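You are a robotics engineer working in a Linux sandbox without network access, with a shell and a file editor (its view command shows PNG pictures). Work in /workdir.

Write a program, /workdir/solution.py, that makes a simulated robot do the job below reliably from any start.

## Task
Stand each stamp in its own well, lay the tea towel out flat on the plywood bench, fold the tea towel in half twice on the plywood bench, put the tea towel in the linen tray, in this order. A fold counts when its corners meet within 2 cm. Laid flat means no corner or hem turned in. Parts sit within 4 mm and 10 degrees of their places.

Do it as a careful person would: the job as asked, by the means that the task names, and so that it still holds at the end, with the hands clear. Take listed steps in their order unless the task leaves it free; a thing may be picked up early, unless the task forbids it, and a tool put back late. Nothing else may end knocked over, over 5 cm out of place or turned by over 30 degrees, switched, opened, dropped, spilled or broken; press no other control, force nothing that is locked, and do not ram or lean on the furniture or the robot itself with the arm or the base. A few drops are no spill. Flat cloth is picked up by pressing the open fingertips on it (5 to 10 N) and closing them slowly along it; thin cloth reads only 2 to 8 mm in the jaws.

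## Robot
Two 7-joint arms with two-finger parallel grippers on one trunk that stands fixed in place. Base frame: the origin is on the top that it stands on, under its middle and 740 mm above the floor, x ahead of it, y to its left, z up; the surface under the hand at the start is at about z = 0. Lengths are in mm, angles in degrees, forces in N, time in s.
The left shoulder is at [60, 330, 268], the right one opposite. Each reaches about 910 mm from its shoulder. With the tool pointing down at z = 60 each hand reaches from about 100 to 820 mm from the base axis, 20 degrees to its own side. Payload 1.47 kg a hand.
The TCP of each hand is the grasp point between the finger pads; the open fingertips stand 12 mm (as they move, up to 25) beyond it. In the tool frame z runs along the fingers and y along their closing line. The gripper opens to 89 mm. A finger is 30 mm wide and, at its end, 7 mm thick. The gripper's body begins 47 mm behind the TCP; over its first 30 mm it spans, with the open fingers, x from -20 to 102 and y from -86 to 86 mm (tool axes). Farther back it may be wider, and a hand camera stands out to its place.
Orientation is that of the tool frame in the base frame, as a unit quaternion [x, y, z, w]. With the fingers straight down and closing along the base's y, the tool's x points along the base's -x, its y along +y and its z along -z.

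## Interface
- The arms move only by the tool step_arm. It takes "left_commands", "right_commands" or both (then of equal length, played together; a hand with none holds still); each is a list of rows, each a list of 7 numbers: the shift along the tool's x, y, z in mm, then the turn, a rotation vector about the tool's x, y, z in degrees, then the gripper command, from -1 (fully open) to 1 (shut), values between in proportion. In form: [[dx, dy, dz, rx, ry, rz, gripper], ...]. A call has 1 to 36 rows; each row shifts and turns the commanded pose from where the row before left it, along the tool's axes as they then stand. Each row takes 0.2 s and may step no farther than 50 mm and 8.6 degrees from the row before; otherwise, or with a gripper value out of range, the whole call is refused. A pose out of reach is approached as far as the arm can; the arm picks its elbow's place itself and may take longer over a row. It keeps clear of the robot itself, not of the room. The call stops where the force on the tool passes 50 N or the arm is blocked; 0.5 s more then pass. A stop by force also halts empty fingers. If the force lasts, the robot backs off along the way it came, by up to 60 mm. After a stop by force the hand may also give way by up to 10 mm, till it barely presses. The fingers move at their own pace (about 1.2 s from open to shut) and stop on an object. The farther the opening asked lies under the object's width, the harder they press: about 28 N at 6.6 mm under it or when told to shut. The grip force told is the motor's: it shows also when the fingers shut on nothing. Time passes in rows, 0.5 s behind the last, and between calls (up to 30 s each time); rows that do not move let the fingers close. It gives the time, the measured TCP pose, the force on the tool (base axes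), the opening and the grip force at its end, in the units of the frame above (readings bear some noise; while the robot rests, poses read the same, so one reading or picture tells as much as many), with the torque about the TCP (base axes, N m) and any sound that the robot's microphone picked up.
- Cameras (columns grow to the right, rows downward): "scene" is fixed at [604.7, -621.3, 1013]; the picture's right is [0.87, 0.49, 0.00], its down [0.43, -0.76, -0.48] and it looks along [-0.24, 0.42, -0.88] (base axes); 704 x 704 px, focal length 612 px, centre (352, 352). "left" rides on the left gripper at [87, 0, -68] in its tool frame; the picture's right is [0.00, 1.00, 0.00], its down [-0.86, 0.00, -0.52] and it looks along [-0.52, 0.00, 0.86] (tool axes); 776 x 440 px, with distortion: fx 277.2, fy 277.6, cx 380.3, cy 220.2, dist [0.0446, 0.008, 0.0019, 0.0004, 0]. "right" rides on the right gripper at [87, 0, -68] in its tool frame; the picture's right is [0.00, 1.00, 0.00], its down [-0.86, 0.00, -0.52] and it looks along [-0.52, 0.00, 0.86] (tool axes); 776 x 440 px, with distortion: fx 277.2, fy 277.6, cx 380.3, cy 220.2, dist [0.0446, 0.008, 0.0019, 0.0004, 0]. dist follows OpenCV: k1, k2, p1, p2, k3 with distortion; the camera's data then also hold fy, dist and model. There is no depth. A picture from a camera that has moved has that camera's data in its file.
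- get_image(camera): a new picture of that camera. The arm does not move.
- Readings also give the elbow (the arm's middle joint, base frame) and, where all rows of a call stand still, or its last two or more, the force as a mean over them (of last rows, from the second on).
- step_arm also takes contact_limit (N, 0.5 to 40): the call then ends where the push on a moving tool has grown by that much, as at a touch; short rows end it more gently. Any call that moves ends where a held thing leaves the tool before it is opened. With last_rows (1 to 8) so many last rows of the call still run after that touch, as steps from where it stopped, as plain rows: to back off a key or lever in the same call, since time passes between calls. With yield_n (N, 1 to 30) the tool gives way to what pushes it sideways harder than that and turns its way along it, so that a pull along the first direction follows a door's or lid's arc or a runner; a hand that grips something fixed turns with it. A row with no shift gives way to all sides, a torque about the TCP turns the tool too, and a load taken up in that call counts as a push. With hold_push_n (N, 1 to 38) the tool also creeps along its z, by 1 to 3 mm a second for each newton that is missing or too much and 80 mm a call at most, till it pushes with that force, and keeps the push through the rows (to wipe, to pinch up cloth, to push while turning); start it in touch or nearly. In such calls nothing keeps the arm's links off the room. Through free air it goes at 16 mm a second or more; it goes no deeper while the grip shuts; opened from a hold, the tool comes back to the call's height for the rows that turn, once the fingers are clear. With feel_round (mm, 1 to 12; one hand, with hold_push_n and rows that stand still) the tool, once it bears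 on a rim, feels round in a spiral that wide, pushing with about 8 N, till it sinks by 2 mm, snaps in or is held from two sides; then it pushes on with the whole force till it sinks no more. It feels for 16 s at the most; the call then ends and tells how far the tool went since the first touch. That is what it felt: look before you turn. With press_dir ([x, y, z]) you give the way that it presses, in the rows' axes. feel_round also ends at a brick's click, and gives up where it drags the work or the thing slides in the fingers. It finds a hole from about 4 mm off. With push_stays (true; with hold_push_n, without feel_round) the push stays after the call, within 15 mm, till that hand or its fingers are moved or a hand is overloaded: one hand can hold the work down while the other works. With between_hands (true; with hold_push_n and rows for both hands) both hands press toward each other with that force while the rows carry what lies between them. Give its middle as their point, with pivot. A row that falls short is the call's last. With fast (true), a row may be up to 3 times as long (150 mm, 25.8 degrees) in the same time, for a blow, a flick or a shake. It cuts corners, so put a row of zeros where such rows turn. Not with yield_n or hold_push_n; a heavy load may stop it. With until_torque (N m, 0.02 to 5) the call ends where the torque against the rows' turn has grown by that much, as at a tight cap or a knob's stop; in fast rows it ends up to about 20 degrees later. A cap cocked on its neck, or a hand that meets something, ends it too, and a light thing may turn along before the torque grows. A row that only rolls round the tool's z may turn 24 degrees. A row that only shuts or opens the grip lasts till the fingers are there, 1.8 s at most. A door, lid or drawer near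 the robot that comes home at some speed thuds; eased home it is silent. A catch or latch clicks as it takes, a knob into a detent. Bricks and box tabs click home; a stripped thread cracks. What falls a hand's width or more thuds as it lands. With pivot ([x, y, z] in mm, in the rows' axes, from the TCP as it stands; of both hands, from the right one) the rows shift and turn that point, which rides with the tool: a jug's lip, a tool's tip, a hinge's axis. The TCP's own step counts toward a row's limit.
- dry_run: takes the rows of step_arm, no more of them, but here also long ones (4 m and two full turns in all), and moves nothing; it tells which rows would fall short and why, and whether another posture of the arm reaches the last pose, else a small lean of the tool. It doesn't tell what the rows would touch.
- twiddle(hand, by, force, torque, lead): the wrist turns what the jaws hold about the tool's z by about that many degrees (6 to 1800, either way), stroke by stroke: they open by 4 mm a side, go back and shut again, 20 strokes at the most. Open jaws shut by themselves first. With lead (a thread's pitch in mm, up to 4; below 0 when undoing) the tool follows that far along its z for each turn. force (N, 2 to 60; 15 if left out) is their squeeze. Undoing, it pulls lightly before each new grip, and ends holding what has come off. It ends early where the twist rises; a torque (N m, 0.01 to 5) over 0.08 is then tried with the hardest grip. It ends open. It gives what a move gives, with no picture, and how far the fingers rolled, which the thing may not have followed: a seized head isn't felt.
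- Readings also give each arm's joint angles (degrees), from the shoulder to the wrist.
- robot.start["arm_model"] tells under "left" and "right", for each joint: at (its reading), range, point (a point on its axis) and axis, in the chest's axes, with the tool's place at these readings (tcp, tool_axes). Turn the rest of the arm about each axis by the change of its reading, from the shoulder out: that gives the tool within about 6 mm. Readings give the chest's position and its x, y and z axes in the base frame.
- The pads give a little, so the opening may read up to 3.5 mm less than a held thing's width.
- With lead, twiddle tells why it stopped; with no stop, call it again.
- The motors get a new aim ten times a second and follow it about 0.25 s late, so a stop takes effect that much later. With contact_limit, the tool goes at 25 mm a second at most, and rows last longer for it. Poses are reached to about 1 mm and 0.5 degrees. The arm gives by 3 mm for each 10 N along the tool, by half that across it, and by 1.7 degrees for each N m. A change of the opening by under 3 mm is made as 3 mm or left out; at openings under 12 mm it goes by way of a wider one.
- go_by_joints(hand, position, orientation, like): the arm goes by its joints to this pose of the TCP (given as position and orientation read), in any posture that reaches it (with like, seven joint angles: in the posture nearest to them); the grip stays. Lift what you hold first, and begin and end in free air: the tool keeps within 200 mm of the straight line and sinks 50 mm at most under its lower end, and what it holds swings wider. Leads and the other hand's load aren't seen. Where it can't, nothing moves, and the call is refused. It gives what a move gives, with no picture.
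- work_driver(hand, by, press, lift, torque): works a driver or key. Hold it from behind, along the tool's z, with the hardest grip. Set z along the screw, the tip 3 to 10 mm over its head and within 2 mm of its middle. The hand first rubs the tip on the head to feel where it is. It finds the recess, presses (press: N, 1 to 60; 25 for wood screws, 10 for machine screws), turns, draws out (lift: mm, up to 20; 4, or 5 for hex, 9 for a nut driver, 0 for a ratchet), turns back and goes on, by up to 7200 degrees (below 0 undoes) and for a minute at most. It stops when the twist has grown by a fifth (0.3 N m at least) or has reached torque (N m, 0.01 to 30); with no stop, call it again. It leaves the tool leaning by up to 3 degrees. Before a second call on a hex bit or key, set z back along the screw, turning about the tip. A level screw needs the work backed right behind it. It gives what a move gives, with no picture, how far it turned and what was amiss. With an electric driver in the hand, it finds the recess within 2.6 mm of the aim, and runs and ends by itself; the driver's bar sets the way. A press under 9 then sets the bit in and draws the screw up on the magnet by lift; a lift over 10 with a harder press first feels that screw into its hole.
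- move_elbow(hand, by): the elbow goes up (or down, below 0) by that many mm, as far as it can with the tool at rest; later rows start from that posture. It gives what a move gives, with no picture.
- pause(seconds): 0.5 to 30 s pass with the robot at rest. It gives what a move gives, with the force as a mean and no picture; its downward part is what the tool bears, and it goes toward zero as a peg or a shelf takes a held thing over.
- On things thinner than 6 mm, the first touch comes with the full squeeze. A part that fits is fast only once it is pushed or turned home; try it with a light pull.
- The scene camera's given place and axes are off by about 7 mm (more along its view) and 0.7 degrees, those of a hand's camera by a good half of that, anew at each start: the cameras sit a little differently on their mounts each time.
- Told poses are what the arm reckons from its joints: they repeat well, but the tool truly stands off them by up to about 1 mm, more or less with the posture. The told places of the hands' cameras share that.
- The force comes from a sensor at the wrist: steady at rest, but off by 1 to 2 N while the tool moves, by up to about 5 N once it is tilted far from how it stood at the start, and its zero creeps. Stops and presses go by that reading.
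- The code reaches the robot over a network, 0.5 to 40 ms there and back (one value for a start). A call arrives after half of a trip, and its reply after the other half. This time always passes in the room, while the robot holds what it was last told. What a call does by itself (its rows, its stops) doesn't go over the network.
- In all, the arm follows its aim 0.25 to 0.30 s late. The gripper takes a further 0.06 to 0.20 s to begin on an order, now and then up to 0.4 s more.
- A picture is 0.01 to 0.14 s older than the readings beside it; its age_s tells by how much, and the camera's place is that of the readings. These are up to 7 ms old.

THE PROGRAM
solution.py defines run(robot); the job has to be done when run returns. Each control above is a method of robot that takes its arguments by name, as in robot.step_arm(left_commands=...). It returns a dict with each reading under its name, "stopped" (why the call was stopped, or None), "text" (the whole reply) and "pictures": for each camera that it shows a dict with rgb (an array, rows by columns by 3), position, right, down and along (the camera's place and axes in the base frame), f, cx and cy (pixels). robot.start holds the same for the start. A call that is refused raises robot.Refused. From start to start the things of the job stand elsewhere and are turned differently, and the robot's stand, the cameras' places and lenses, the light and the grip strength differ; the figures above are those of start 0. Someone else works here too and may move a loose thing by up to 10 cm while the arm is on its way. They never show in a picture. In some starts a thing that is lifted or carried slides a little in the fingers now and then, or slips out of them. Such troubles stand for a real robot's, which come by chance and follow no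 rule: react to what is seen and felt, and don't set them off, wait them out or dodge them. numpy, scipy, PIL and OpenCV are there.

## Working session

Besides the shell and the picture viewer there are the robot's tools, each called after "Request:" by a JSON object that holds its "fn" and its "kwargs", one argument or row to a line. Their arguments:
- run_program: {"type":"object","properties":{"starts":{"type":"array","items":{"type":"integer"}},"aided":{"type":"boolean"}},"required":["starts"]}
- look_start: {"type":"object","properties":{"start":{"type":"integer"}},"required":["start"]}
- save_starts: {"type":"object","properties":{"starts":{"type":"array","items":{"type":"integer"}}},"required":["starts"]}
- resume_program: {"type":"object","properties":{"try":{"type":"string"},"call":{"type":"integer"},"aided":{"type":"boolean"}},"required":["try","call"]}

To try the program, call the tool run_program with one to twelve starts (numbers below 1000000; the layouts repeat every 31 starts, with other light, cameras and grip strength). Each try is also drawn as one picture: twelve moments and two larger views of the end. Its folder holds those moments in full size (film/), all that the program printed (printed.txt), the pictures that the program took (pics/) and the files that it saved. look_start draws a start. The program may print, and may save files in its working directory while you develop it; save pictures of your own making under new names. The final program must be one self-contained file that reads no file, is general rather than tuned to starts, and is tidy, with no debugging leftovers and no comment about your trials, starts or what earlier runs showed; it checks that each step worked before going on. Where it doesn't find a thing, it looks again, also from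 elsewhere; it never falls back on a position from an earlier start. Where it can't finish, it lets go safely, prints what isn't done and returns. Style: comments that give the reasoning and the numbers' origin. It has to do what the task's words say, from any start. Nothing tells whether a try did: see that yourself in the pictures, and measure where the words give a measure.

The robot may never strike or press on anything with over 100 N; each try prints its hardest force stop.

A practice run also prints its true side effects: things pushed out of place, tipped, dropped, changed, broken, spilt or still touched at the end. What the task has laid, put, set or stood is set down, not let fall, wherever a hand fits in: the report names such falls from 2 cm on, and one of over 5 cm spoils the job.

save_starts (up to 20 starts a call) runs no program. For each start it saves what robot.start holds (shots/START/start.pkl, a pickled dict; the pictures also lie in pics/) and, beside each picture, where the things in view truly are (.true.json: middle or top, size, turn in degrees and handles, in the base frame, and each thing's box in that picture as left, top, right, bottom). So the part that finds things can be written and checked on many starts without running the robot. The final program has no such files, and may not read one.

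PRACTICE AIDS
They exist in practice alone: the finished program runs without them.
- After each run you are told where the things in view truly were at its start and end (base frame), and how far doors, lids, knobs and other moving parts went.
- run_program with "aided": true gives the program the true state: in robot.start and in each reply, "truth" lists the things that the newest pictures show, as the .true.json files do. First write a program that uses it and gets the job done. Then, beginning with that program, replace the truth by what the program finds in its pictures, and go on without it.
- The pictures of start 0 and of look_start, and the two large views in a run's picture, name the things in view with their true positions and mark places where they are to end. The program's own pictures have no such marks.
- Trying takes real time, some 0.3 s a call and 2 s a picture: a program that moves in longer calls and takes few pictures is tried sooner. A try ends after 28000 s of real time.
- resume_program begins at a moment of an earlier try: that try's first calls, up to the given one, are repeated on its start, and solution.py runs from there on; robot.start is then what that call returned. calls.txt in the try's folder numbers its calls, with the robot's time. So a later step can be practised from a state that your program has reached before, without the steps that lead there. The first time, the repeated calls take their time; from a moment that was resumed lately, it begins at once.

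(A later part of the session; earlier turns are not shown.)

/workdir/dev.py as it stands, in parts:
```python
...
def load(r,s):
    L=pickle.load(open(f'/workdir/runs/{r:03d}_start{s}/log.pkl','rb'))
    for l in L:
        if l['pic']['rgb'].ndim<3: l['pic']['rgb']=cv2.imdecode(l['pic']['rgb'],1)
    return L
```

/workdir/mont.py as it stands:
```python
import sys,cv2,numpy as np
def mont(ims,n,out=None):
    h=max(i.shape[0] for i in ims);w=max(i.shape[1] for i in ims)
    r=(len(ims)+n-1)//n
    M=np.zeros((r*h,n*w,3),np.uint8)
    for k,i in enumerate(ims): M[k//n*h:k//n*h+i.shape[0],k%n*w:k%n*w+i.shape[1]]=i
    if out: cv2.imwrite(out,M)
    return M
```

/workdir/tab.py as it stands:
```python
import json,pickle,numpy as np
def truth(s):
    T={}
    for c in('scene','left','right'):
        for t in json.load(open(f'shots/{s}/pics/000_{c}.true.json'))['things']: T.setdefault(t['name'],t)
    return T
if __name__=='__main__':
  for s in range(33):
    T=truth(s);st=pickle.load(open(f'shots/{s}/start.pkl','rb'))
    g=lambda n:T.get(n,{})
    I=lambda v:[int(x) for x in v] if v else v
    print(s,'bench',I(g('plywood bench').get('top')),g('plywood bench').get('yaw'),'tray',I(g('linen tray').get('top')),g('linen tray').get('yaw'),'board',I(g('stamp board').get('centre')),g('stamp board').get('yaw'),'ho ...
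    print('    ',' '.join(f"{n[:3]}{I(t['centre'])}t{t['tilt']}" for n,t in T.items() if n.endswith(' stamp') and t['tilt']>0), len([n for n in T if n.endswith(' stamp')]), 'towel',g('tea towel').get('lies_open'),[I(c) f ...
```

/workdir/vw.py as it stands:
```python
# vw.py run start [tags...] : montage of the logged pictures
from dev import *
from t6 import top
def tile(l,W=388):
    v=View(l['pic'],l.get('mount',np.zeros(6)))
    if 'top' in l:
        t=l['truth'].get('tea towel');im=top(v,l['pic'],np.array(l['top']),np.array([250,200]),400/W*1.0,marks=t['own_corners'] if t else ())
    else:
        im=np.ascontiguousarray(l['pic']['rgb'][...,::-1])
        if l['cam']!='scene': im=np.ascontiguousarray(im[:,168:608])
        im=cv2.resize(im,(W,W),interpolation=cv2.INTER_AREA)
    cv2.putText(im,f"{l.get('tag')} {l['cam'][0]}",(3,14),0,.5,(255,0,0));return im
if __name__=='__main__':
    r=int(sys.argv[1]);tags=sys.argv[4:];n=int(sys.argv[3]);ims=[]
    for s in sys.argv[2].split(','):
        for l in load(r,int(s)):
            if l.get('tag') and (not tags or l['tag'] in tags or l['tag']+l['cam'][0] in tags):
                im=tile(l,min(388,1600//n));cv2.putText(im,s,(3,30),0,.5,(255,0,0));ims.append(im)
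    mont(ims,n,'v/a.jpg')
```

```bash
cd /workdir; for s in 0 1 5 18 22 26 30 16 15 7 17 23; do echo "== $s"; grep -E "EXP|TRUTH (ironed|F1|F2|T )|short" runs/016_start$s/notes.txt | cut -c1-230; done | head -230
```

```text
== 0
EXP seen inf (0.41, [102, 108, 278, 264, 305, 274]) (1, 90) [364. -45.] 603.0
EXP dirty 5
EXP laid [2.9, 2.9] [[261, 83, 6], [261, -173, 5]]
EXP seen inf (0.77, [246, 246, 288, 312, 412, 362]) (1, 1) [364. -45.] 603.0
EXP grip i17 [2.3, 2.3]
EXP laid [2.3, 2.3] [[172, 94, 5], [172, -183, 6]]
EXP iron 5 3
  TRUTH ironed (1.0, 16.0, [[562, -231, 1], [135, -193, 16], [142, 116, 11], [575, 77, 2]])
EXP iron 20 35
  TRUTH ironed (1.0, 16.0, [[554, -233, 1], [130, -193, 16], [135, 116, 8], [567, 77, 2]])
EXP seen 2.5 (1.0, [426, 433, 310, 309, 545, 513]) (-1, 177) [364. -45.] 603.0
EXP grip F1far17 [10.4, 2.3]
EXP laid [10.4, 2.3] [[304, 84, 5], [300, -194, 6]]
  TRUTH F1 (0.51, 19.0, [[263, -209, 19], [262, -210, 5], [258, 103, 9], [271, 99, 17]])
EXP F1 [217 335] [14, 15, 308, 313, 312, 309]
EXP grip F2_17 [5.6, 2.9]
EXP laid [3.2, 2.9] [[444, 88, 11], [268, 75, 11]]
  TRUTH F2 (0.29, 29.0, [[250, 116, 11], [412, -34, 26], [276, 106, 3], [281, 100, 4]])
EXP F2 [244 177] [221, 7, 35, 196, 28, 188]
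EXP grip Tspine [3.6]
EXP laid [2.9] [[404, -481, 15]]
  TRUTH T (0.27, 47.0, [[248, -369, 26], [427, -520, 32], [273, -377, 5], [289, -364, 5]])
EXP T [234, 20, 46, 211, 33, 210]
== 1
EXP seen inf (0.4, [106, 119, 276, 265, 306, 276]) (1, 112) [364.  -14.8] 655.5
EXP dirty 5
EXP laid [10.6, 2.6] [[260, 119, 6], [261, -149, 5]]
EXP seen inf (0.77, [221, 249, 305, 312, 399, 375]) (-1, 5) [364.  -14.8] 655.5
EXP grip c45 [2.3, 2.3]
EXP laid [2.3, 2.3] [[173, 95, 5], [173, -124, 5]]
EXP seen 1.7 (1.0, [431, 427, 308, 303, 541, 512]) (1, -177) [364.  -14.8] 655.5
EXP grip F1near45 [2.0, 2.0]
EXP aim [[578.1133410281776, 176.37186923118438], [581.2152899885014, -137.74090307143524]]
EXP laid [2.0, 2.0] [[558, 124, 6], [560, -88, 6]]
  TRUTH F1 (0.52, 18.0, [[610, 171, 3], [598, 170, 3], [577, -129, 9], [563, -136, 1]])
EXP F1 [223 334] [12, 17, 310, 299, 301, 308]
EXP grip F2_45 [6.3, 5.6]
EXP laid [6.3, 3.3] [[562, 147, 11], [411, 160, 11]]
     short time: 225.4 left_position: [400.0, 219.9, 297.8] left_orientation: [0.866, -0.5, -0.001, 0.0] left_force: [0.0, 0.0, -0.2] left_torque: [0.0, -0.01, 0.0] left_gripper_width: 88.8 left_gripper_force: 0
EXP trouble the right arm fell short
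== 5
EXP seen inf (0.42, [92, 112, 274, 264, 302, 270]) (1, 96) [364. -40.] 607.5
EXP tug
EXP laid [10.3] [[296, 127, 13]]
EXP seen inf (0.57, [114, 251, 277, 251, 343, 264]) (1, 97) [364. -40.] 607.5
EXP dirty 5
EXP laid [2.9, 2.9] [[261, 95, 6], [261, -175, 5]]
EXP seen inf (0.79, [241, 248, 303, 309, 414, 368]) (-1, 5) [364. -40.] 607.5
EXP grip al [4.3, 3.1]
EXP laid [4.1, 3.1] [[171, 74, 6], [171, -154, 9]]
EXP seen inf (0.93, [365, 368, 308, 269, 490, 440]) (1, -177) [364. -40.] 607.5
EXP grip c45 [1.9, 2.4]
EXP laid [1.9, 2.4] [[173, 71, 5], [172, -151, 5]]
EXP seen inf (0.99, [439, 428, 298, 309, 545, 514]) (-1, -7) [364. -40.] 607.5
EXP grip F1far45 [1.9, 2.4]
EXP laid [1.9, 2.4] [[309, 51, 6], [293, -170, 6]]
  TRUTH F1 (0.48, 26.0, [[250, 101, 1], [312, 85, 20], [231, -192, 26], [233, -204, 8]])
  TRUTH F1 (0.48, 26.0, [[250, 101, 1], [312, 85, 20], [231, -192, 26], [233, -204, 8]])
EXP F1 [217 330] [66, 21, 305, 288, 294, 299]
EXP grip F2_32 [5.3, 1.9]
EXP laid [1.9, 1.9] [[450, 61, 11], [285, 75, 10]]
  TRUTH F2 (0.27, 32.0, [[257, 129, 1], [313, 108, 10], [273, 119, 10], [388, -90, 7]])
EXP F2 [207 205] [60, 238, 255, 41, 20, 211]
EXP grip Tshort [7.2]
EXP laid [4.3] [[454, -431, 15]]
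  TRUTH T (0.27, 47.0, [[271, -327, 5], [299, -329, 22], [285, -323, 8], [432, -529, 18]])
EXP T [32, 253, 258, 20, 14, 240]
== 18
EXP seen inf (0.4, [95, 113, 274, 267, 303, 273]) (1, 94) [318. -40.] 555.0
EXP dirty 5
EXP laid [2.8, 10.8] [[215, 91, 6], [215, -172, 6]]
EXP seen inf (0.78, [236, 243, 305, 313, 409, 371]) (1, 0) [318. -40.] 555.0
EXP grip c32 [2.3, 2.3]
EXP laid [2.3, 2.3] [[127, 84, 5], [127, -164, 6]]
EXP seen 0.8 (1.0, [430, 428, 306, 309, 540, 515]) (-1, 177) [318. -40.] 555.0
EXP grip F1near17 [2.1, 1.6]
EXP aim [[528.5852203392105, 82.38517229251792], [517.2857977876066, -229.61756067921044]]
EXP laid [2.1, 1.6] [[508, 67, 6], [498, -212, 6]]
  TRUTH F1 (0.52, 17.0, [[548, -235, 1], [536, -228, 5], [552, 83, 2], [548, 76, 1]])
  TRUTH F1 (0.52, 17.0, [[548, -235, 1], [536, -228, 5], [552, 83, 2], [548, 76, 1]])
EXP F1 [223 334] [14, 8, 311, 311, 318, 304]
EXP grip F2_17 [4.4, 4.8]
     short time: 210.0 left_position: [532.8, -78.6, 150.8] left_orientation: [0.998, -0.042, -0.038, -0.003] left_force: [-4.0, 0.4, 0.2] left_torque: [-0.02, 0.06, 0.02] left_gripper_width: 4.4 left_gripper_fo
EXP laid [4.4, 2.8] [[535, 57, 12], [354, 74, 12]]
  TRUTH F2 (0.28, 32.0, [[541, 116, 11], [532, 126, 14], [549, 81, 1], [539, 79, 1]])
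EXP F2 [234 181] [13, 10, 38, 49, 37, 49]
EXP grip Tshort [8.7]
EXP laid [3.9] [[405, -362, 15]]
  TRUTH T (0.28, 41.0, [[438, -287, 20], [421, -279, 17], [441, -325, 5], [290, -392, 11]])
EXP T [19, 165, 181, 51, 40, 173]
== 22
EXP seen inf (0.42, [95, 113, 276, 262, 303, 270]) (1, 94) [364. -40.] 657.0
EXP dirty 5
EXP laid [4.1, 2.8] [[261, 88, 6], [260, -168, 6]]
EXP seen inf (0.76, [225, 252, 296, 313, 404, 368]) (-1, 6) [364. -40.] 657.0
EXP grip i17 [2.4, 2.4]
EXP laid [2.4, 2.4] [[173, 100, 5], [173, -180, 5]]
EXP iron 5 3
  TRUTH ironed (1.0, 38.0, [[575, 130, 7], [142, 117, 38], [136, -193, 14], [566, -178, 1]])
EXP iron 20 35
  TRUTH ironed (1.0, 15.0, [[570, 128, 8], [136, 120, 11], [130, -192, 15], [557, -180, 1]])
EXP seen 1.6 (1.0, [434, 427, 308, 312, 544, 517]) (1, 180) [364. -40.] 657.0
EXP grip c45 [2.0, 2.4]
EXP laid [2.0, 2.4] [[172, 69, 5], [173, -149, 5]]
EXP seen inf (1.0, [437, 429, 299, 314, 544, 516]) (-1, -7) [364. -40.] 657.0
EXP grip F1far17 [2.4, 2.4]
EXP laid [2.4, 2.4] [[308, 77, 6], [288, -204, 6]]
  TRUTH F1 (0.51, 19.0, [[257, 96, 1], [275, 91, 18], [249, -218, 16], [251, -213, 1]])
  TRUTH F1 (0.51, 19.0, [[257, 96, 1], [275, 91, 18], [249, -218, 16], [251, -213, 1]])
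EXP F1 [219 332] [25, 15, 309, 310, 314, 305]
EXP grip F2_45 [4.1, 2.4]
EXP laid [3.6, 2.4] [[455, 59, 12], [302, 68, 11]]
  TRUTH F2 (0.28, 32.0, [[261, 110, 1], [271, 102, 12], [285, 119, 13], [392, -81, 7]])
EXP F2 [220 199] [16, 226, 231, 22, 28, 219]
EXP grip Tspine [8.4]
EXP laid [5.6] [[401, -421, 15]]
  TRUTH T (0.27, 41.0, [[300, -290, 5], [320, -294, 15], [336, -288, 14], [437, -482, 5]])
EXP T [22, 218, 235, 17, 37, 221]
== 26
EXP seen inf (0.42, [89, 115, 276, 261, 304, 267]) (1, 94) [364. -55.] 604.5
EXP dirty 5
EXP laid [2.8, 2.8] [[261, 75, 7], [261, -185, 5]]
EXP seen inf (0.78, [237, 247, 306, 314, 417, 368]) (-1, 4) [364. -55.] 604.5
EXP grip al [0.0, 2.8]
EXP trouble no hold
EXP seen inf (0.77, [239, 247, 307, 300, 409, 367]) (-1, 2) [364. -55.] 604.5
== 30
EXP seen inf (0.42, [93, 112, 273, 264, 302, 270]) (1, 98) [364. -91.] 654.0
EXP dirty 5
EXP laid [3.3, 2.3] [[261, 40, 6], [261, -223, 5]]
EXP seen inf (0.79, [241, 250, 298, 313, 417, 365]) (-1, 0) [364. -91.] 654.0
EXP grip i17 [2.6, 2.3]
EXP laid [2.3, 2.3] [[172, 47, 5], [172, -229, 5]]
EXP iron 5 3
  TRUTH ironed (1.0, 12.0, [[571, 42, 1], [138, 69, 12], [105, -237, 1], [533, -265, 1]])
EXP iron 20 35
  TRUTH ironed (1.0, 12.0, [[567, 42, 1], [135, 69, 12], [101, -236, 1], [527, -265, 1]])
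EXP seen 3.0 (1.0, [432, 426, 309, 307, 542, 515]) (1, 174) [364. -91.] 654.0
EXP grip F1far45 [2.3, 2.3]
EXP laid [2.3, 2.3] [[321, 14, 5], [292, -206, 6]]
  TRUTH F1 (0.51, 30.0, [[300, 53, 30], [289, 61, 9], [248, -247, 1], [278, -242, 18]])
  TRUTH F1 (0.51, 30.0, [[300, 53, 30], [289, 61, 9], [248, -247, 1], [278, -242, 18]])
EXP F1 [219 330] [25, 34, 296, 310, 305, 303]
EXP grip F2_17 [2.0, 2.6]
EXP laid [2.0, 2.3] [[477, 15, 11], [297, 30, 10]]
  TRUTH F2 (0.27, 28.0, [[272, 76, 4], [294, 77, 3], [284, 73, 9], [325, 83, 10]])
EXP F2 [228 173] [22, 42, 53, 12, 13, 32]
EXP grip Tspine [7.9]
EXP laid [3.6] [[454, -467, 14]]
  TRUTH T (0.27, 28.0, [[319, -376, 5], [349, -368, 7], [327, -387, 18], [337, -355, 5]])
EXP T [31, 35, 27, 31, 18, 17]
== 16
EXP seen inf (0.41, [111, 119, 285, 266, 322, 271]) (1, 96) [364. -98.] 655.5
EXP tug
EXP laid [9.6] [[275, 38, 13]]
EXP seen inf (0.51, [179, 213, 285, 202, 321, 297]) (1, 102) [364. -98.] 655.5
EXP dirty 5
EXP laid [2.7, 2.7] [[260, 39, 5], [260, -234, 5]]
EXP seen inf (0.78, [252, 218, 307, 309, 426, 344]) (-1, 1) [364. -98.] 655.5
EXP grip c45 [2.4, 2.4]
EXP laid [2.4, 2.4] [[173, 12, 5], [173, -208, 5]]
EXP seen 1.6 (1.0, [425, 435, 309, 306, 545, 512]) (1, -180) [364. -98.] 655.5
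EXP grip F1near17 [2.1, 1.5]
EXP aim [[578.7670737105803, 74.35653023971517], [568.7751754947103, -240.5430301164543]]
EXP laid [2.1, 1.5] [[558, 53, 6], [549, -221, 6]]
  TRUTH F1 (0.51, 32.0, [[613, 70, 4], [611, 65, 8], [594, -226, 32], [582, -240, 1]])
EXP F1 [229 330] [6, 36, 311, 292, 297, 306]
EXP grip F2_45 [2.7, 4.8]
EXP laid [2.7, 4.8] [[568, 48, 11], [406, 54, 12]]
  TRUTH F2 (0.25, 33.0, [[609, 91, 2], [608, 88, 4], [611, 49, 18], [433, -23, 14]])
EXP F2 [234 144] [3, 192, 210, 41, 44, 207]
EXP grip Tspine [6.3]
EXP laid [4.8] [[465, -481, 15]]
  TRUTH T (0.27, 37.0, [[554, -352, 6], [540, -345, 6], [537, -327, 14], [421, -521, 28]])
EXP T [15, 226, 216, 19, 31, 213]
== 15
EXP seen inf (0.41, [103, 114, 275, 265, 303, 277]) (1, 90) [ 364. -123.] 654.0
EXP dirty 5
EXP laid [2.4, 2.8] [[261, 7, 6], [261, -252, 6]]
EXP seen inf (0.78, [239, 258, 290, 312, 406, 373]) (1, -2) [ 364. -123.] 654.0
EXP grip al [2.8, 3.6]
     short time: 121.0 left_position: [608.5, -7.0, 433.5] left_orientation: [0.989, 0.001, 0.129, 0.077] left_force: [0.1, -4.2, 0.5] left_torque: [-0.11, 0.01, 0.0] left_gripper_width: 2.8 left_gripper_force: 
EXP laid [2.8, 3.6] [[171, -9, 6], [171, -237, 12]]
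EXP seen inf (0.91, [370, 368, 308, 246, 493, 425]) (-1, 177) [ 364. -123.] 654.0
EXP grip c45 [2.4, 2.4]
EXP laid [2.4, 2.4] [[172, -11, 5], [173, -234, 5]]
EXP seen inf (0.99, [424, 427, 307, 309, 535, 515]) (1, 1) [ 364. -123.] 654.0
EXP grip F1far17 [2.0, 2.4]
EXP laid [2.0, 2.4] [[299, 20, 5], [304, -256, 6]]
  TRUTH F1 (0.51, 20.0, [[243, -271, 10], [279, -269, 18], [258, 30, 10], [262, 34, 4]])
EXP F1 [222 339] [36, 8, 305, 299, 301, 303]
EXP grip F2_32 [2.0, 3.6]
EXP laid [2.0, 2.0] [[452, 27, 11], [282, 17, 11]]
  TRUTH F2 (0.29, 43.0, [[391, -135, 1], [303, 94, 5], [256, 51, 5], [264, 57, 2]])
  TRUTH F2 (0.29, 43.0, [[391, -135, 1], [303, 94, 5], [256, 51, 5], [264, 57, 2]])
EXP F2 [226 217] [245, 10, 230, 63, 229, 53]
EXP grip Tshort [3.6]
EXP laid [2.8] [[512, -441, 14]]
  TRUTH T (0.2, 61.0, [[490, -542, 10], [352, -393, 12], [247, -428, 21], [262, -435, 21]])
EXP T [203, 16, 252, 111, 268, 99]
== 7
EXP seen inf (0.41, [99, 111, 276, 264, 308, 268]) (1, 90) [ 364. -149.] 657.0
EXP tug
EXP laid [3.3] [[408, -39, 13]]
EXP seen inf (0.34, [95, 123, 262, 202, 269, 235]) (1, 73) [ 364. -149.] 657.0
EXP tug
EXP laid [2.9] [[269, -213, 12]]
EXP seen inf (0.41, [103, 201, 283, 224, 274, 306]) (1, 78) [ 364. -149.] 657.0
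EXP dirty 5
EXP laid [2.9, 3.3] [[260, -19, 6], [261, -278, 5]]
EXP seen inf (0.77, [242, 268, 311, 314, 410, 396]) (1, 2) [ 364. -149.] 657.0
EXP grip c32 [2.4, 2.4]
EXP laid [2.4, 2.4] [[173, -23, 5], [173, -273, 6]]
EXP seen 1.1 (1.0, [428, 428, 310, 310, 540, 517]) (-1, 177) [ 364. -149.] 657.0
     short time: 203.6 left_position: [204.8, -36.8, 116.2] left_orientation: [-0.701, 0.713, -0.001, -0.003] left_force: [1.1, 1.1, 1.1] left_torque: [-0.21, 0.11, 0.08] left_gripper_width: 37.6 left_gripper_fo
EXP trouble the left arm fell short
== 17
EXP seen inf (0.41, [104, 115, 276, 262, 303, 275]) (1, 100) [ 364. -162.] 654.0
EXP dirty 5
EXP laid [2.8, 2.4] [[261, -29, 6], [261, -294, 6]]
EXP seen inf (0.79, [244, 257, 309, 311, 414, 383]) (1, 0) [ 364. -162.] 654.0
EXP grip i17 [2.4, 2.4]
EXP laid [2.4, 2.4] [[172, -23, 5], [173, -300, 6]]
     short time: 131.5 left_position: [153.9, -22.8, 27.9] left_orientation: [0.708, -0.706, 0.0, 0.001] left_force: [0.2, 0.0, -0.1] left_torque: [0.01, 0.04, 0.0] left_gripper_width: 25.6 left_gripper_force: 0
EXP iron 5 3
  TRUTH ironed (1.0, 27.0, [[565, -341, 1], [140, -309, 27], [138, -3, 12], [570, -32, 1]])
EXP iron 20 35
  TRUTH ironed (1.0, 17.0, [[562, -341, 1], [138, -314, 17], [135, -3, 13], [566, -32, 1]])
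EXP seen 1.6 (1.0, [425, 432, 309, 311, 544, 512]) (-1, 178) [ 364. -162.] 654.0
```

```bash
cd /workdir; python vw.py 16 0,1,5,18,22,30,16,15 6 F1 F2 T; cat dev.py; cat t6.py | head -30
```

```text
import glob,pickle,time,json,os,sys
from mont import mont
for _f in sorted(glob.glob('/workdir/src/[0-8]*.py')): exec(compile(open(_f).read(),_f,'exec'),globals())
np.set_printoptions(precision=2,suppress=True,linewidth=200)
from tab import truth
S8=[2,3,4,6,8,9,18,20,25,28]
def log(s,r=8): return pickle.load(open(f'/workdir/runs/{r:03d}_start{s}/log.pkl','rb'))

def load(r,s):
    L=pickle.load(open(f'/workdir/runs/{r:03d}_start{s}/log.pkl','rb'))
    for l in L:
        if l['pic']['rgb'].ndim<3: l['pic']['rgb']=cv2.imdecode(l['pic']['rgb'],1)
    return L
from dev import *
M=pickle.load(open('mounts.pkl','rb'))
def top(v,pic,c,half=(230,190),step=.9,F=None,lab=None,marks=()):
    g=Grid(c-half,c+half,step)
    im=np.ascontiguousarray(g.draw(v,np.asarray(pic['rgb']),2)[...,::-1][::-1,::-1])
    def px(p): q=(np.array(p[:2])-g.low)/g.step;return (int(im.shape[1]-1-q[1]),int(im.shape[0]-1-q[0]))
    if lab is not None:
        for cell,i in zip(CELLS,lab):
            if i>=0: q=px(F[i]);cv2.putText(im,"%d%d"%tuple(cell),(q[0]-8,q[1]+4),0,.4,(0,0,0))
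    for p in marks: cv2.drawMarker(im,px(p),(0,0,255),cv2.MARKER_CROSS,8)
    return im
if __name__=='__main__':
  ims=[]
  for s in S8:
    l=[l for l in log(s) if l['tag']=='towel'][0];v=View(l['pic'],M[s][0])
    t=truth(s)['tea towel'];c=np.mean(t['own_corners'],0)[:2]
    F=find_shapes(v);t0=time.time();lab=label_shapes(F);t1=time.time();find_sheet(F,np.ones(35,bool))
    print(s,len(F),(lab>=0).sum(),round(t1-t0,2),round(time.time()-t1,2))
    ims.append(top(v,l['pic'],c-[0,20],np.array([200,150]),.9,F,lab))
  mont(ims,5,'v/a.jpg')
```

View /workdir/v/a.jpg

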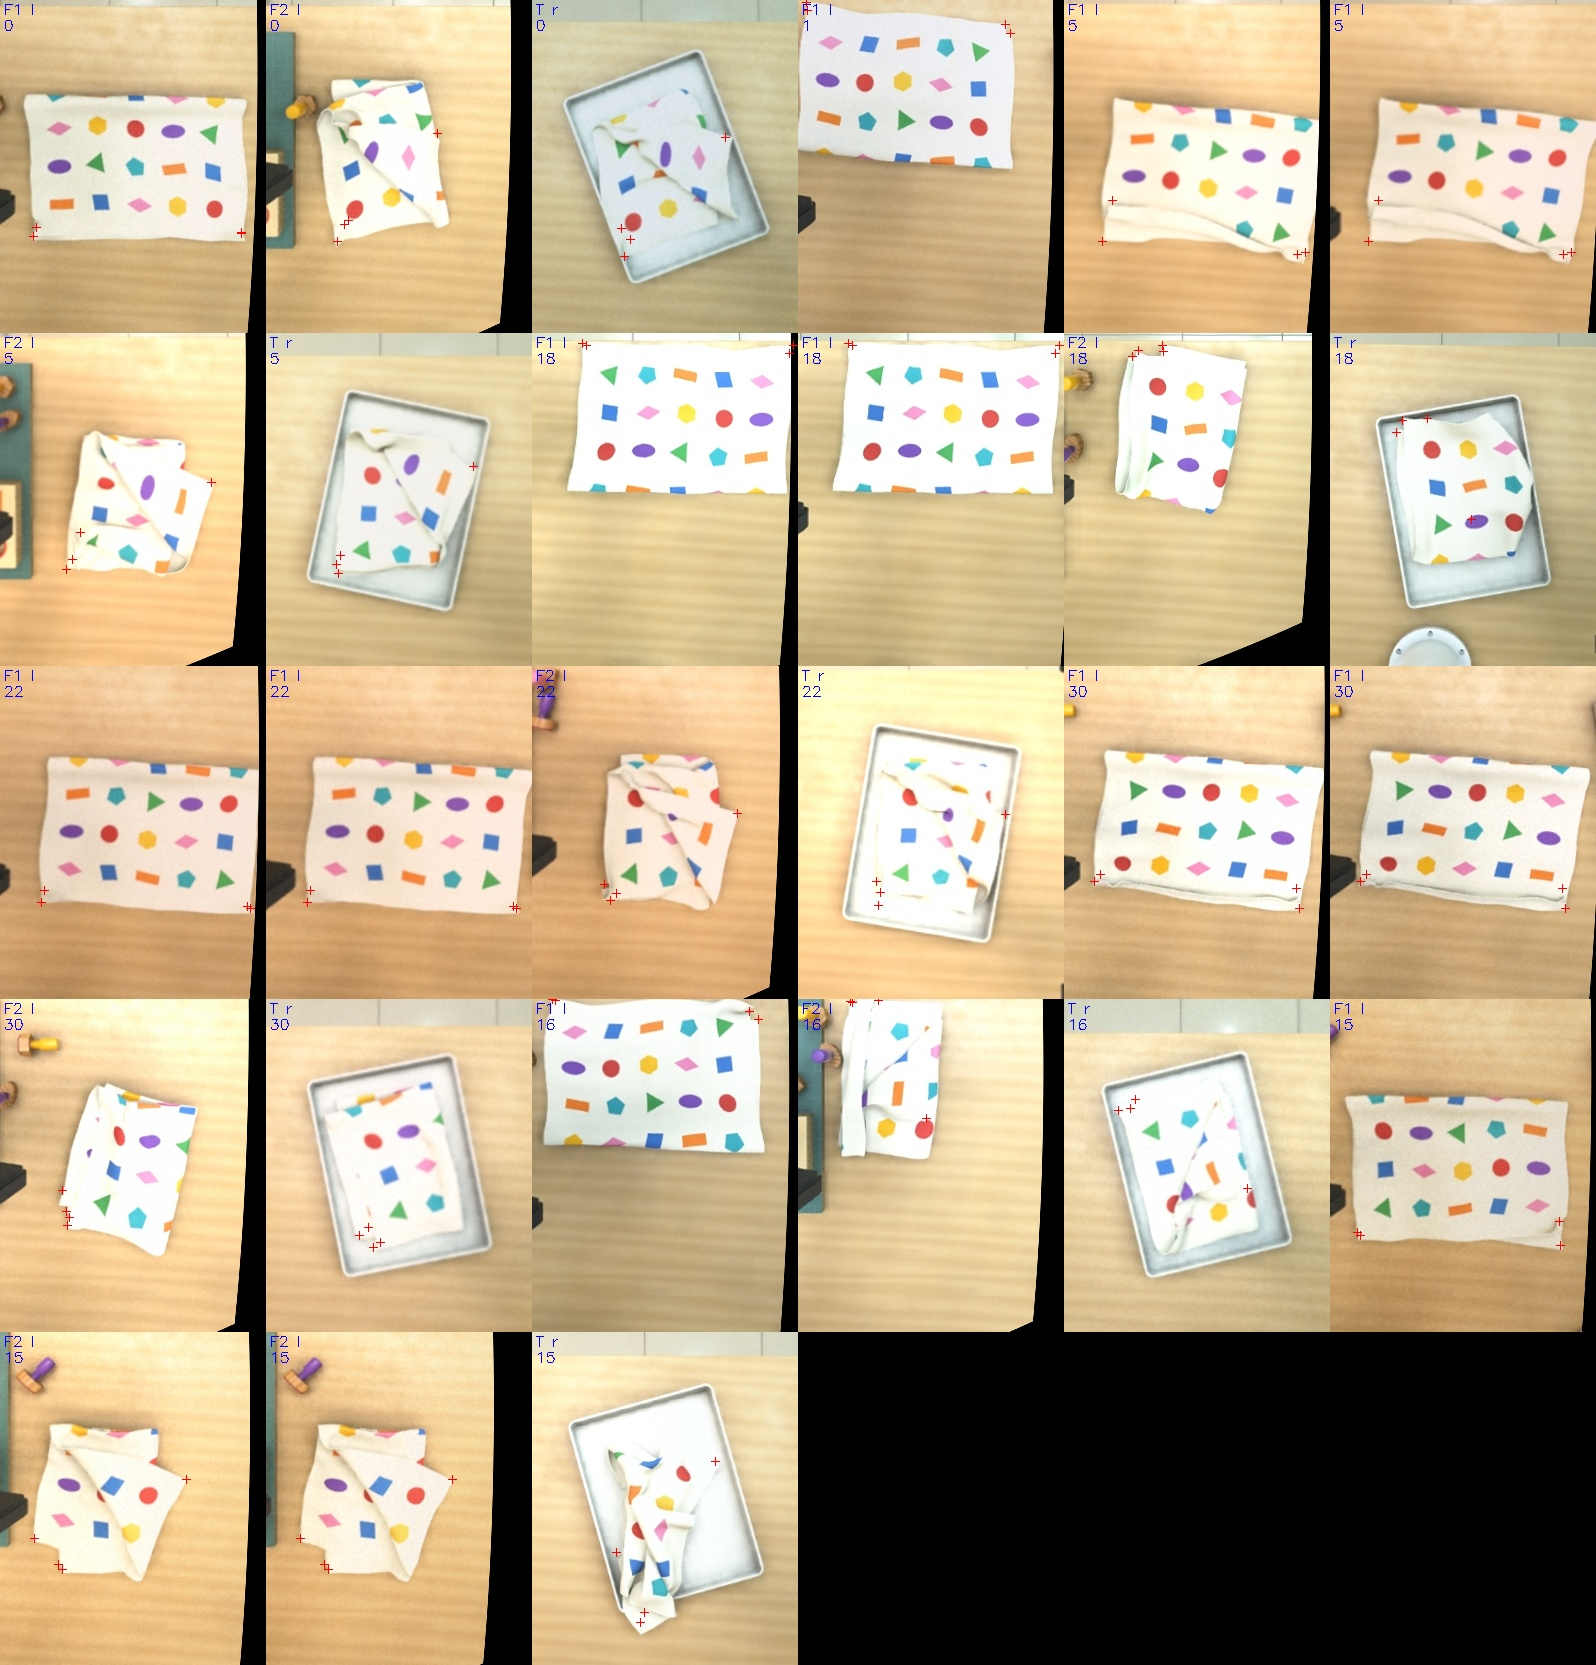

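```bash
cd /workdir; for s in 0 1 5 18 22 30 16 15; do echo "== $s"; awk '/EXP F1 /{f=1} /EXP F2 /{f=0} f' runs/016_start$s/notes.txt | grep -B3 -A2 -E "EXP grip F2" | cut -c1-260;  done; python - <<'E'
from dev import *
print(truth(0)['tea towel'])
E
```

```text
== 0
     t 217.8 #97 l[446.0, -195.1, 26.4, -179.9, 0.0, -4.5] w46.4 F[0.1, 0.3, 0.4] E[215, 116, 405] r[269.6, -195.5, 26.7, 0.2, 2.0, 4.5] w47.5 F[0.2, 0.0, 0.2] E[55, -369, 562] 
     t 219.5 #98 l[445.7, -196.9, 24.6, -180.1, 0.1, -4.0] w46.8 F[-1.4, -0.1, 5.8] E[216, 116, 405] r[270.1, -195.6, 25.7, -0.1, 1.7, 4.1] w45.5 F[-1.8, -3.7, 8.3] E[55, -367, 563] 
     t 225.1 #99 l[447.0, -196.0, 26.3, -180.2, 0.2, -4.5] w5.6 F[-0.8, 0.9, 8.1] E[216, 116, 403] r[271.9, -194.7, 26.5, 0.3, 1.9, 4.6] w2.9 F[0.3, -0.2, 5.8] E[57, -368, 563] 
EXP grip F2_17 [5.6, 2.9]
     pic 24 left
  TRUTH pinched (0.47, 28.0, [[258, -193, 4], [270, -198, 1], [278, 95, 10], [289, 86, 17]])
== 1
     t 202.6 #83 l[532.6, -121.6, 26.7, -181.7, -0.0, -4.5] w45.9 F[-0.7, -0.5, 1.7] E[233, 130, 403] r[380.1, -117.0, 26.4, -1.7, -0.0, 4.5] w44.9 F[0.5, 0.2, 0.9] E[127, -269, 552] 
     t 203.8 #84 l[532.7, -122.7, 26.8, -181.7, 0.1, -4.2] w45.9 F[-1.4, -0.6, 5.2] E[233, 130, 403] r[380.4, -116.4, 25.1, -1.9, 0.1, 4.1] w45.2 F[-3.0, -1.5, 9.7] E[128, -266, 551] 
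     t 206.0 #85 l[534.5, -121.2, 28.6, -181.7, 0.3, -4.5] w6.3 F[-1.2, 1.9, 7.6] E[233, 130, 403] r[382.4, -115.2, 26.5, -1.8, -0.3, 4.9] w5.6 F[1.6, 0.2, 7.7] E[128, -268, 551] 
EXP grip F2_45 [6.3, 5.6]
     pic 19 left
  TRUTH pinched (0.48, 23.0, [[608, 157, 3], [596, 157, 3], [555, -138, 18], [558, -123, 1]])
== 5
     t 277.1 #120 l[413.8, -224.6, 26.6, -189.8, 0.0, -5.1] w40.3 F[-0.7, 0.7, 3.3] E[205, 104, 396] r[255.3, -197.2, 28.3, -9.5, 8.1, 5.2] w39.6 F[-0.2, -0.3, 2.4] E[62, -397, 558] 
     t 278.3 #121 l[414.1, -226.7, 26.1, -189.8, 0.1, -4.6] w40.8 F[-1.5, -0.3, 5.7] E[205, 103, 396] r[255.8, -197.3, 28.1, -9.8, 8.0, 4.8] w40.1 F[-0.4, -1.5, 6.9] E[62, -397, 558] 
     t 279.8 #122 l[417.7, -225.7, 30.2, -189.7, 0.7, -4.9] w5.3 F[0.3, 2.0, 10.7] E[204, 103, 398] r[258.3, -196.6, 29.9, -9.6, 7.6, 5.2] w1.9 F[0.6, 0.7, 8.9] E[60, -399, 557] 
EXP grip F2_32 [5.3, 1.9]
     pic 30 left
  TRUTH pinched (0.46, 32.0, [[251, 99, 1], [309, 70, 17], [236, -195, 19], [233, -202, 2]])
== 18
     t 202.8 #85 l[528.8, -215.7, 28.3, -183.2, 9.0, -4.5] w45.5 F[0.1, 0.1, 0.0] E[227, 95, 342] r[347.5, -206.6, 26.3, -3.0, 0.1, 4.5] w46.0 F[-0.3, 0.1, -0.2] E[112, -366, 559] 
     t 204.0 #86 l[529.4, -217.7, 26.6, -183.4, 9.0, -4.1] w46.0 F[-1.4, -0.8, 5.9] E[229, 95, 339] r[347.8, -206.3, 25.4, -3.1, 0.0, 4.2] w46.5 F[-2.0, -0.3, 4.3] E[112, -363, 559] 
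     t 206.1 #87 l[530.1, -216.2, 28.3, -183.4, 9.1, -4.3] w4.4 F[-2.0, 1.7, 7.4] E[228, 96, 341] r[352.0, -205.4, 27.5, -3.3, -0.3, 4.7] w4.8 F[2.7, -1.4, 9.4] E[112, -363, 558] 
EXP grip F2_17 [4.4, 4.8]
     pic 20 left
  TRUTH pinched (0.48, 23.0, [[547, -215, 1], [537, -216, 3], [559, 69, 0], [549, 67, 1]])
== 22
     t 272.5 #125 l[439.5, -222.3, 26.3, -186.3, -0.1, -4.5] w45.6 F[-0.4, 0.5, 1.2] E[220, 105, 381] r[286.5, -205.4, 26.4, -6.3, 0.1, 4.5] w46.1 F[-0.4, 0.9, -0.4] E[76, -405, 555] 
     t 273.6 #126 l[439.7, -223.6, 24.8, -186.3, 0.2, -4.0] w46.3 F[-0.7, -0.2, 5.8] E[220, 107, 383] r[286.6, -206.1, 24.8, -6.3, 0.1, 3.8] w46.3 F[-1.8, -0.8, 8.0] E[78, -401, 556] 
     t 275.4 #127 l[440.7, -223.0, 28.1, -186.4, -0.0, -4.5] w4.1 F[-1.5, 2.8, 9.7] E[219, 105, 381] r[287.7, -205.1, 26.6, -6.5, -0.2, 4.3] w2.4 F[0.8, 0.6, 7.2] E[75, -405, 555] 
EXP grip F2_45 [4.1, 2.4]
     pic 30 left
  TRUTH pinched (0.48, 26.0, [[262, 88, 1], [281, 78, 18], [272, -212, 12], [254, -207, 6]])
== 30
     t 235.2 #103 l[442.1, -263.2, 27.3, -190.1, 4.0, -4.5] w46.5 F[0.0, -0.2, 0.0] E[207, 82, 342] r[266.7, -232.8, 28.4, -9.6, 8.0, 4.4] w45.2 F[0.0, 0.2, 0.7] E[41, -383, 560] 
     t 236.4 #104 l[442.9, -264.7, 25.5, -190.2, 3.9, -3.9] w46.9 F[-1.9, -0.5, 5.3] E[207, 82, 342] r[267.0, -233.0, 27.2, -9.7, 8.0, 4.2] w45.9 F[-3.2, -0.5, 9.4] E[44, -381, 561] 
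     t 238.1 #105 l[443.1, -264.2, 27.0, -190.3, 4.2, -4.3] w2.0 F[-1.2, 0.2, 7.1] E[207, 82, 342] r[270.1, -232.4, 29.2, -9.8, 7.6, 4.9] w2.6 F[3.1, 0.1, 5.8] E[43, -384, 560] 
EXP grip F2_17 [2.0, 2.6]
     pic 25 left
  TRUTH pinched (0.47, 23.0, [[267, 42, 12], [287, 47, 5], [261, -229, 16], [296, -234, 18]])
== 16
     t 221.7 #92 l[559.7, -209.9, 31.4, -181.5, 14.1, -4.3] w45.9 F[0.3, -0.2, -0.1] E[287, 140, 299] r[405.2, -208.2, 28.6, -0.8, 0.1, 4.4] w45.6 F[0.4, 0.3, 2.2] E[128, -292, 555] stopped in row 5 (right hand): the force on the tool changed by as much as was
     t 222.8 #93 l[561.2, -211.3, 29.3, -181.3, 14.1, -3.9] w46.8 F[-1.0, -1.3, 5.3] E[287, 138, 296] r[405.1, -208.4, 27.8, -0.9, 0.3, 4.2] w46.5 F[-2.1, -1.9, 9.6] E[129, -291, 555] 
     t 228.4 #94 l[561.4, -211.6, 29.6, -181.2, 13.9, -4.3] w2.7 F[-1.0, -1.6, 7.6] E[282, 135, 294] r[405.8, -207.3, 28.6, -1.1, -0.5, 4.5] w4.8 F[0.6, 0.1, 7.1] E[127, -292, 554] 
EXP grip F2_45 [2.7, 4.8]
     pic 23 left
  TRUTH pinched (0.48, 17.0, [[607, 68, 4], [605, 63, 7], [605, -237, 7], [583, -220, 1]])
== 15
     t 247.1 #100 l[438.5, -266.7, 27.9, -182.7, 6.0, -5.2] w40.0 F[-0.6, 1.0, 3.6] E[201, 76, 334] r[273.2, -259.6, 28.1, -2.1, 7.0, 5.2] w39.6 F[0.2, 0.5, 0.2] E[49, -491, 518] 
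     t 248.2 #101 l[439.0, -268.2, 27.7, -182.7, 5.9, -4.8] w40.0 F[-0.9, 0.3, 5.8] E[201, 77, 335] r[273.2, -259.9, 27.7, -2.2, 6.9, 4.9] w40.0 F[-0.1, 0.5, 4.5] E[49, -490, 518] 
     t 249.8 #102 l[439.5, -267.7, 28.2, -182.7, 6.2, -4.9] w2.0 F[0.1, -0.8, 6.0] E[200, 77, 337] r[275.7, -259.2, 29.4, -2.3, 6.6, 5.1] w3.6 F[1.1, 0.5, 9.8] E[48, -491, 518] 
EXP grip F2_32 [2.0, 3.6]
     pic 24 left
  TRUTH pinched (0.49, 20.0, [[249, -273, 1], [271, -259, 20], [261, 27, 9], [266, 31, 3]])
{'name': 'tea towel', 'centre': [419.0, -66.0, 10.0], 'corners': [[592.0, -134.0, 10.0], [516.0, 39.0, 1.0], [268.0, 23.0, 12.0], [289.0, -165.0, 4.0]], 'top_z': 46.0, 'own_corners': [[573.0, -75.0, 1.0], [534.0, 15.0, 29.0], [273.0, -16.0, 1.0], [298.0, -122.0, 1.0]], 'lies_open': 0.41, 'box': [326, 275, 488, 412]}
```

```bash
cd /workdir; cat > v2.py <<'E'
from dev import *
ims=[]
for s in [0,1,5,18,22,30,16,15]:
    L=load(16,s);i=max(i for i,l in enumerate(L) if l.get('tag')=='F1')
    for l in L[i+1:i+4]:
        im=np.ascontiguousarray(l['pic']['rgb'][...,::-1])[40:300,250:510].copy()
        cv2.putText(im,f"{s} {l.get('tag')}",(3,14),0,.5,(255,0,0));ims.append(im)
mont(ims,6,'v/a.jpg')
E
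python v2.py
```

```text
(no output)
```

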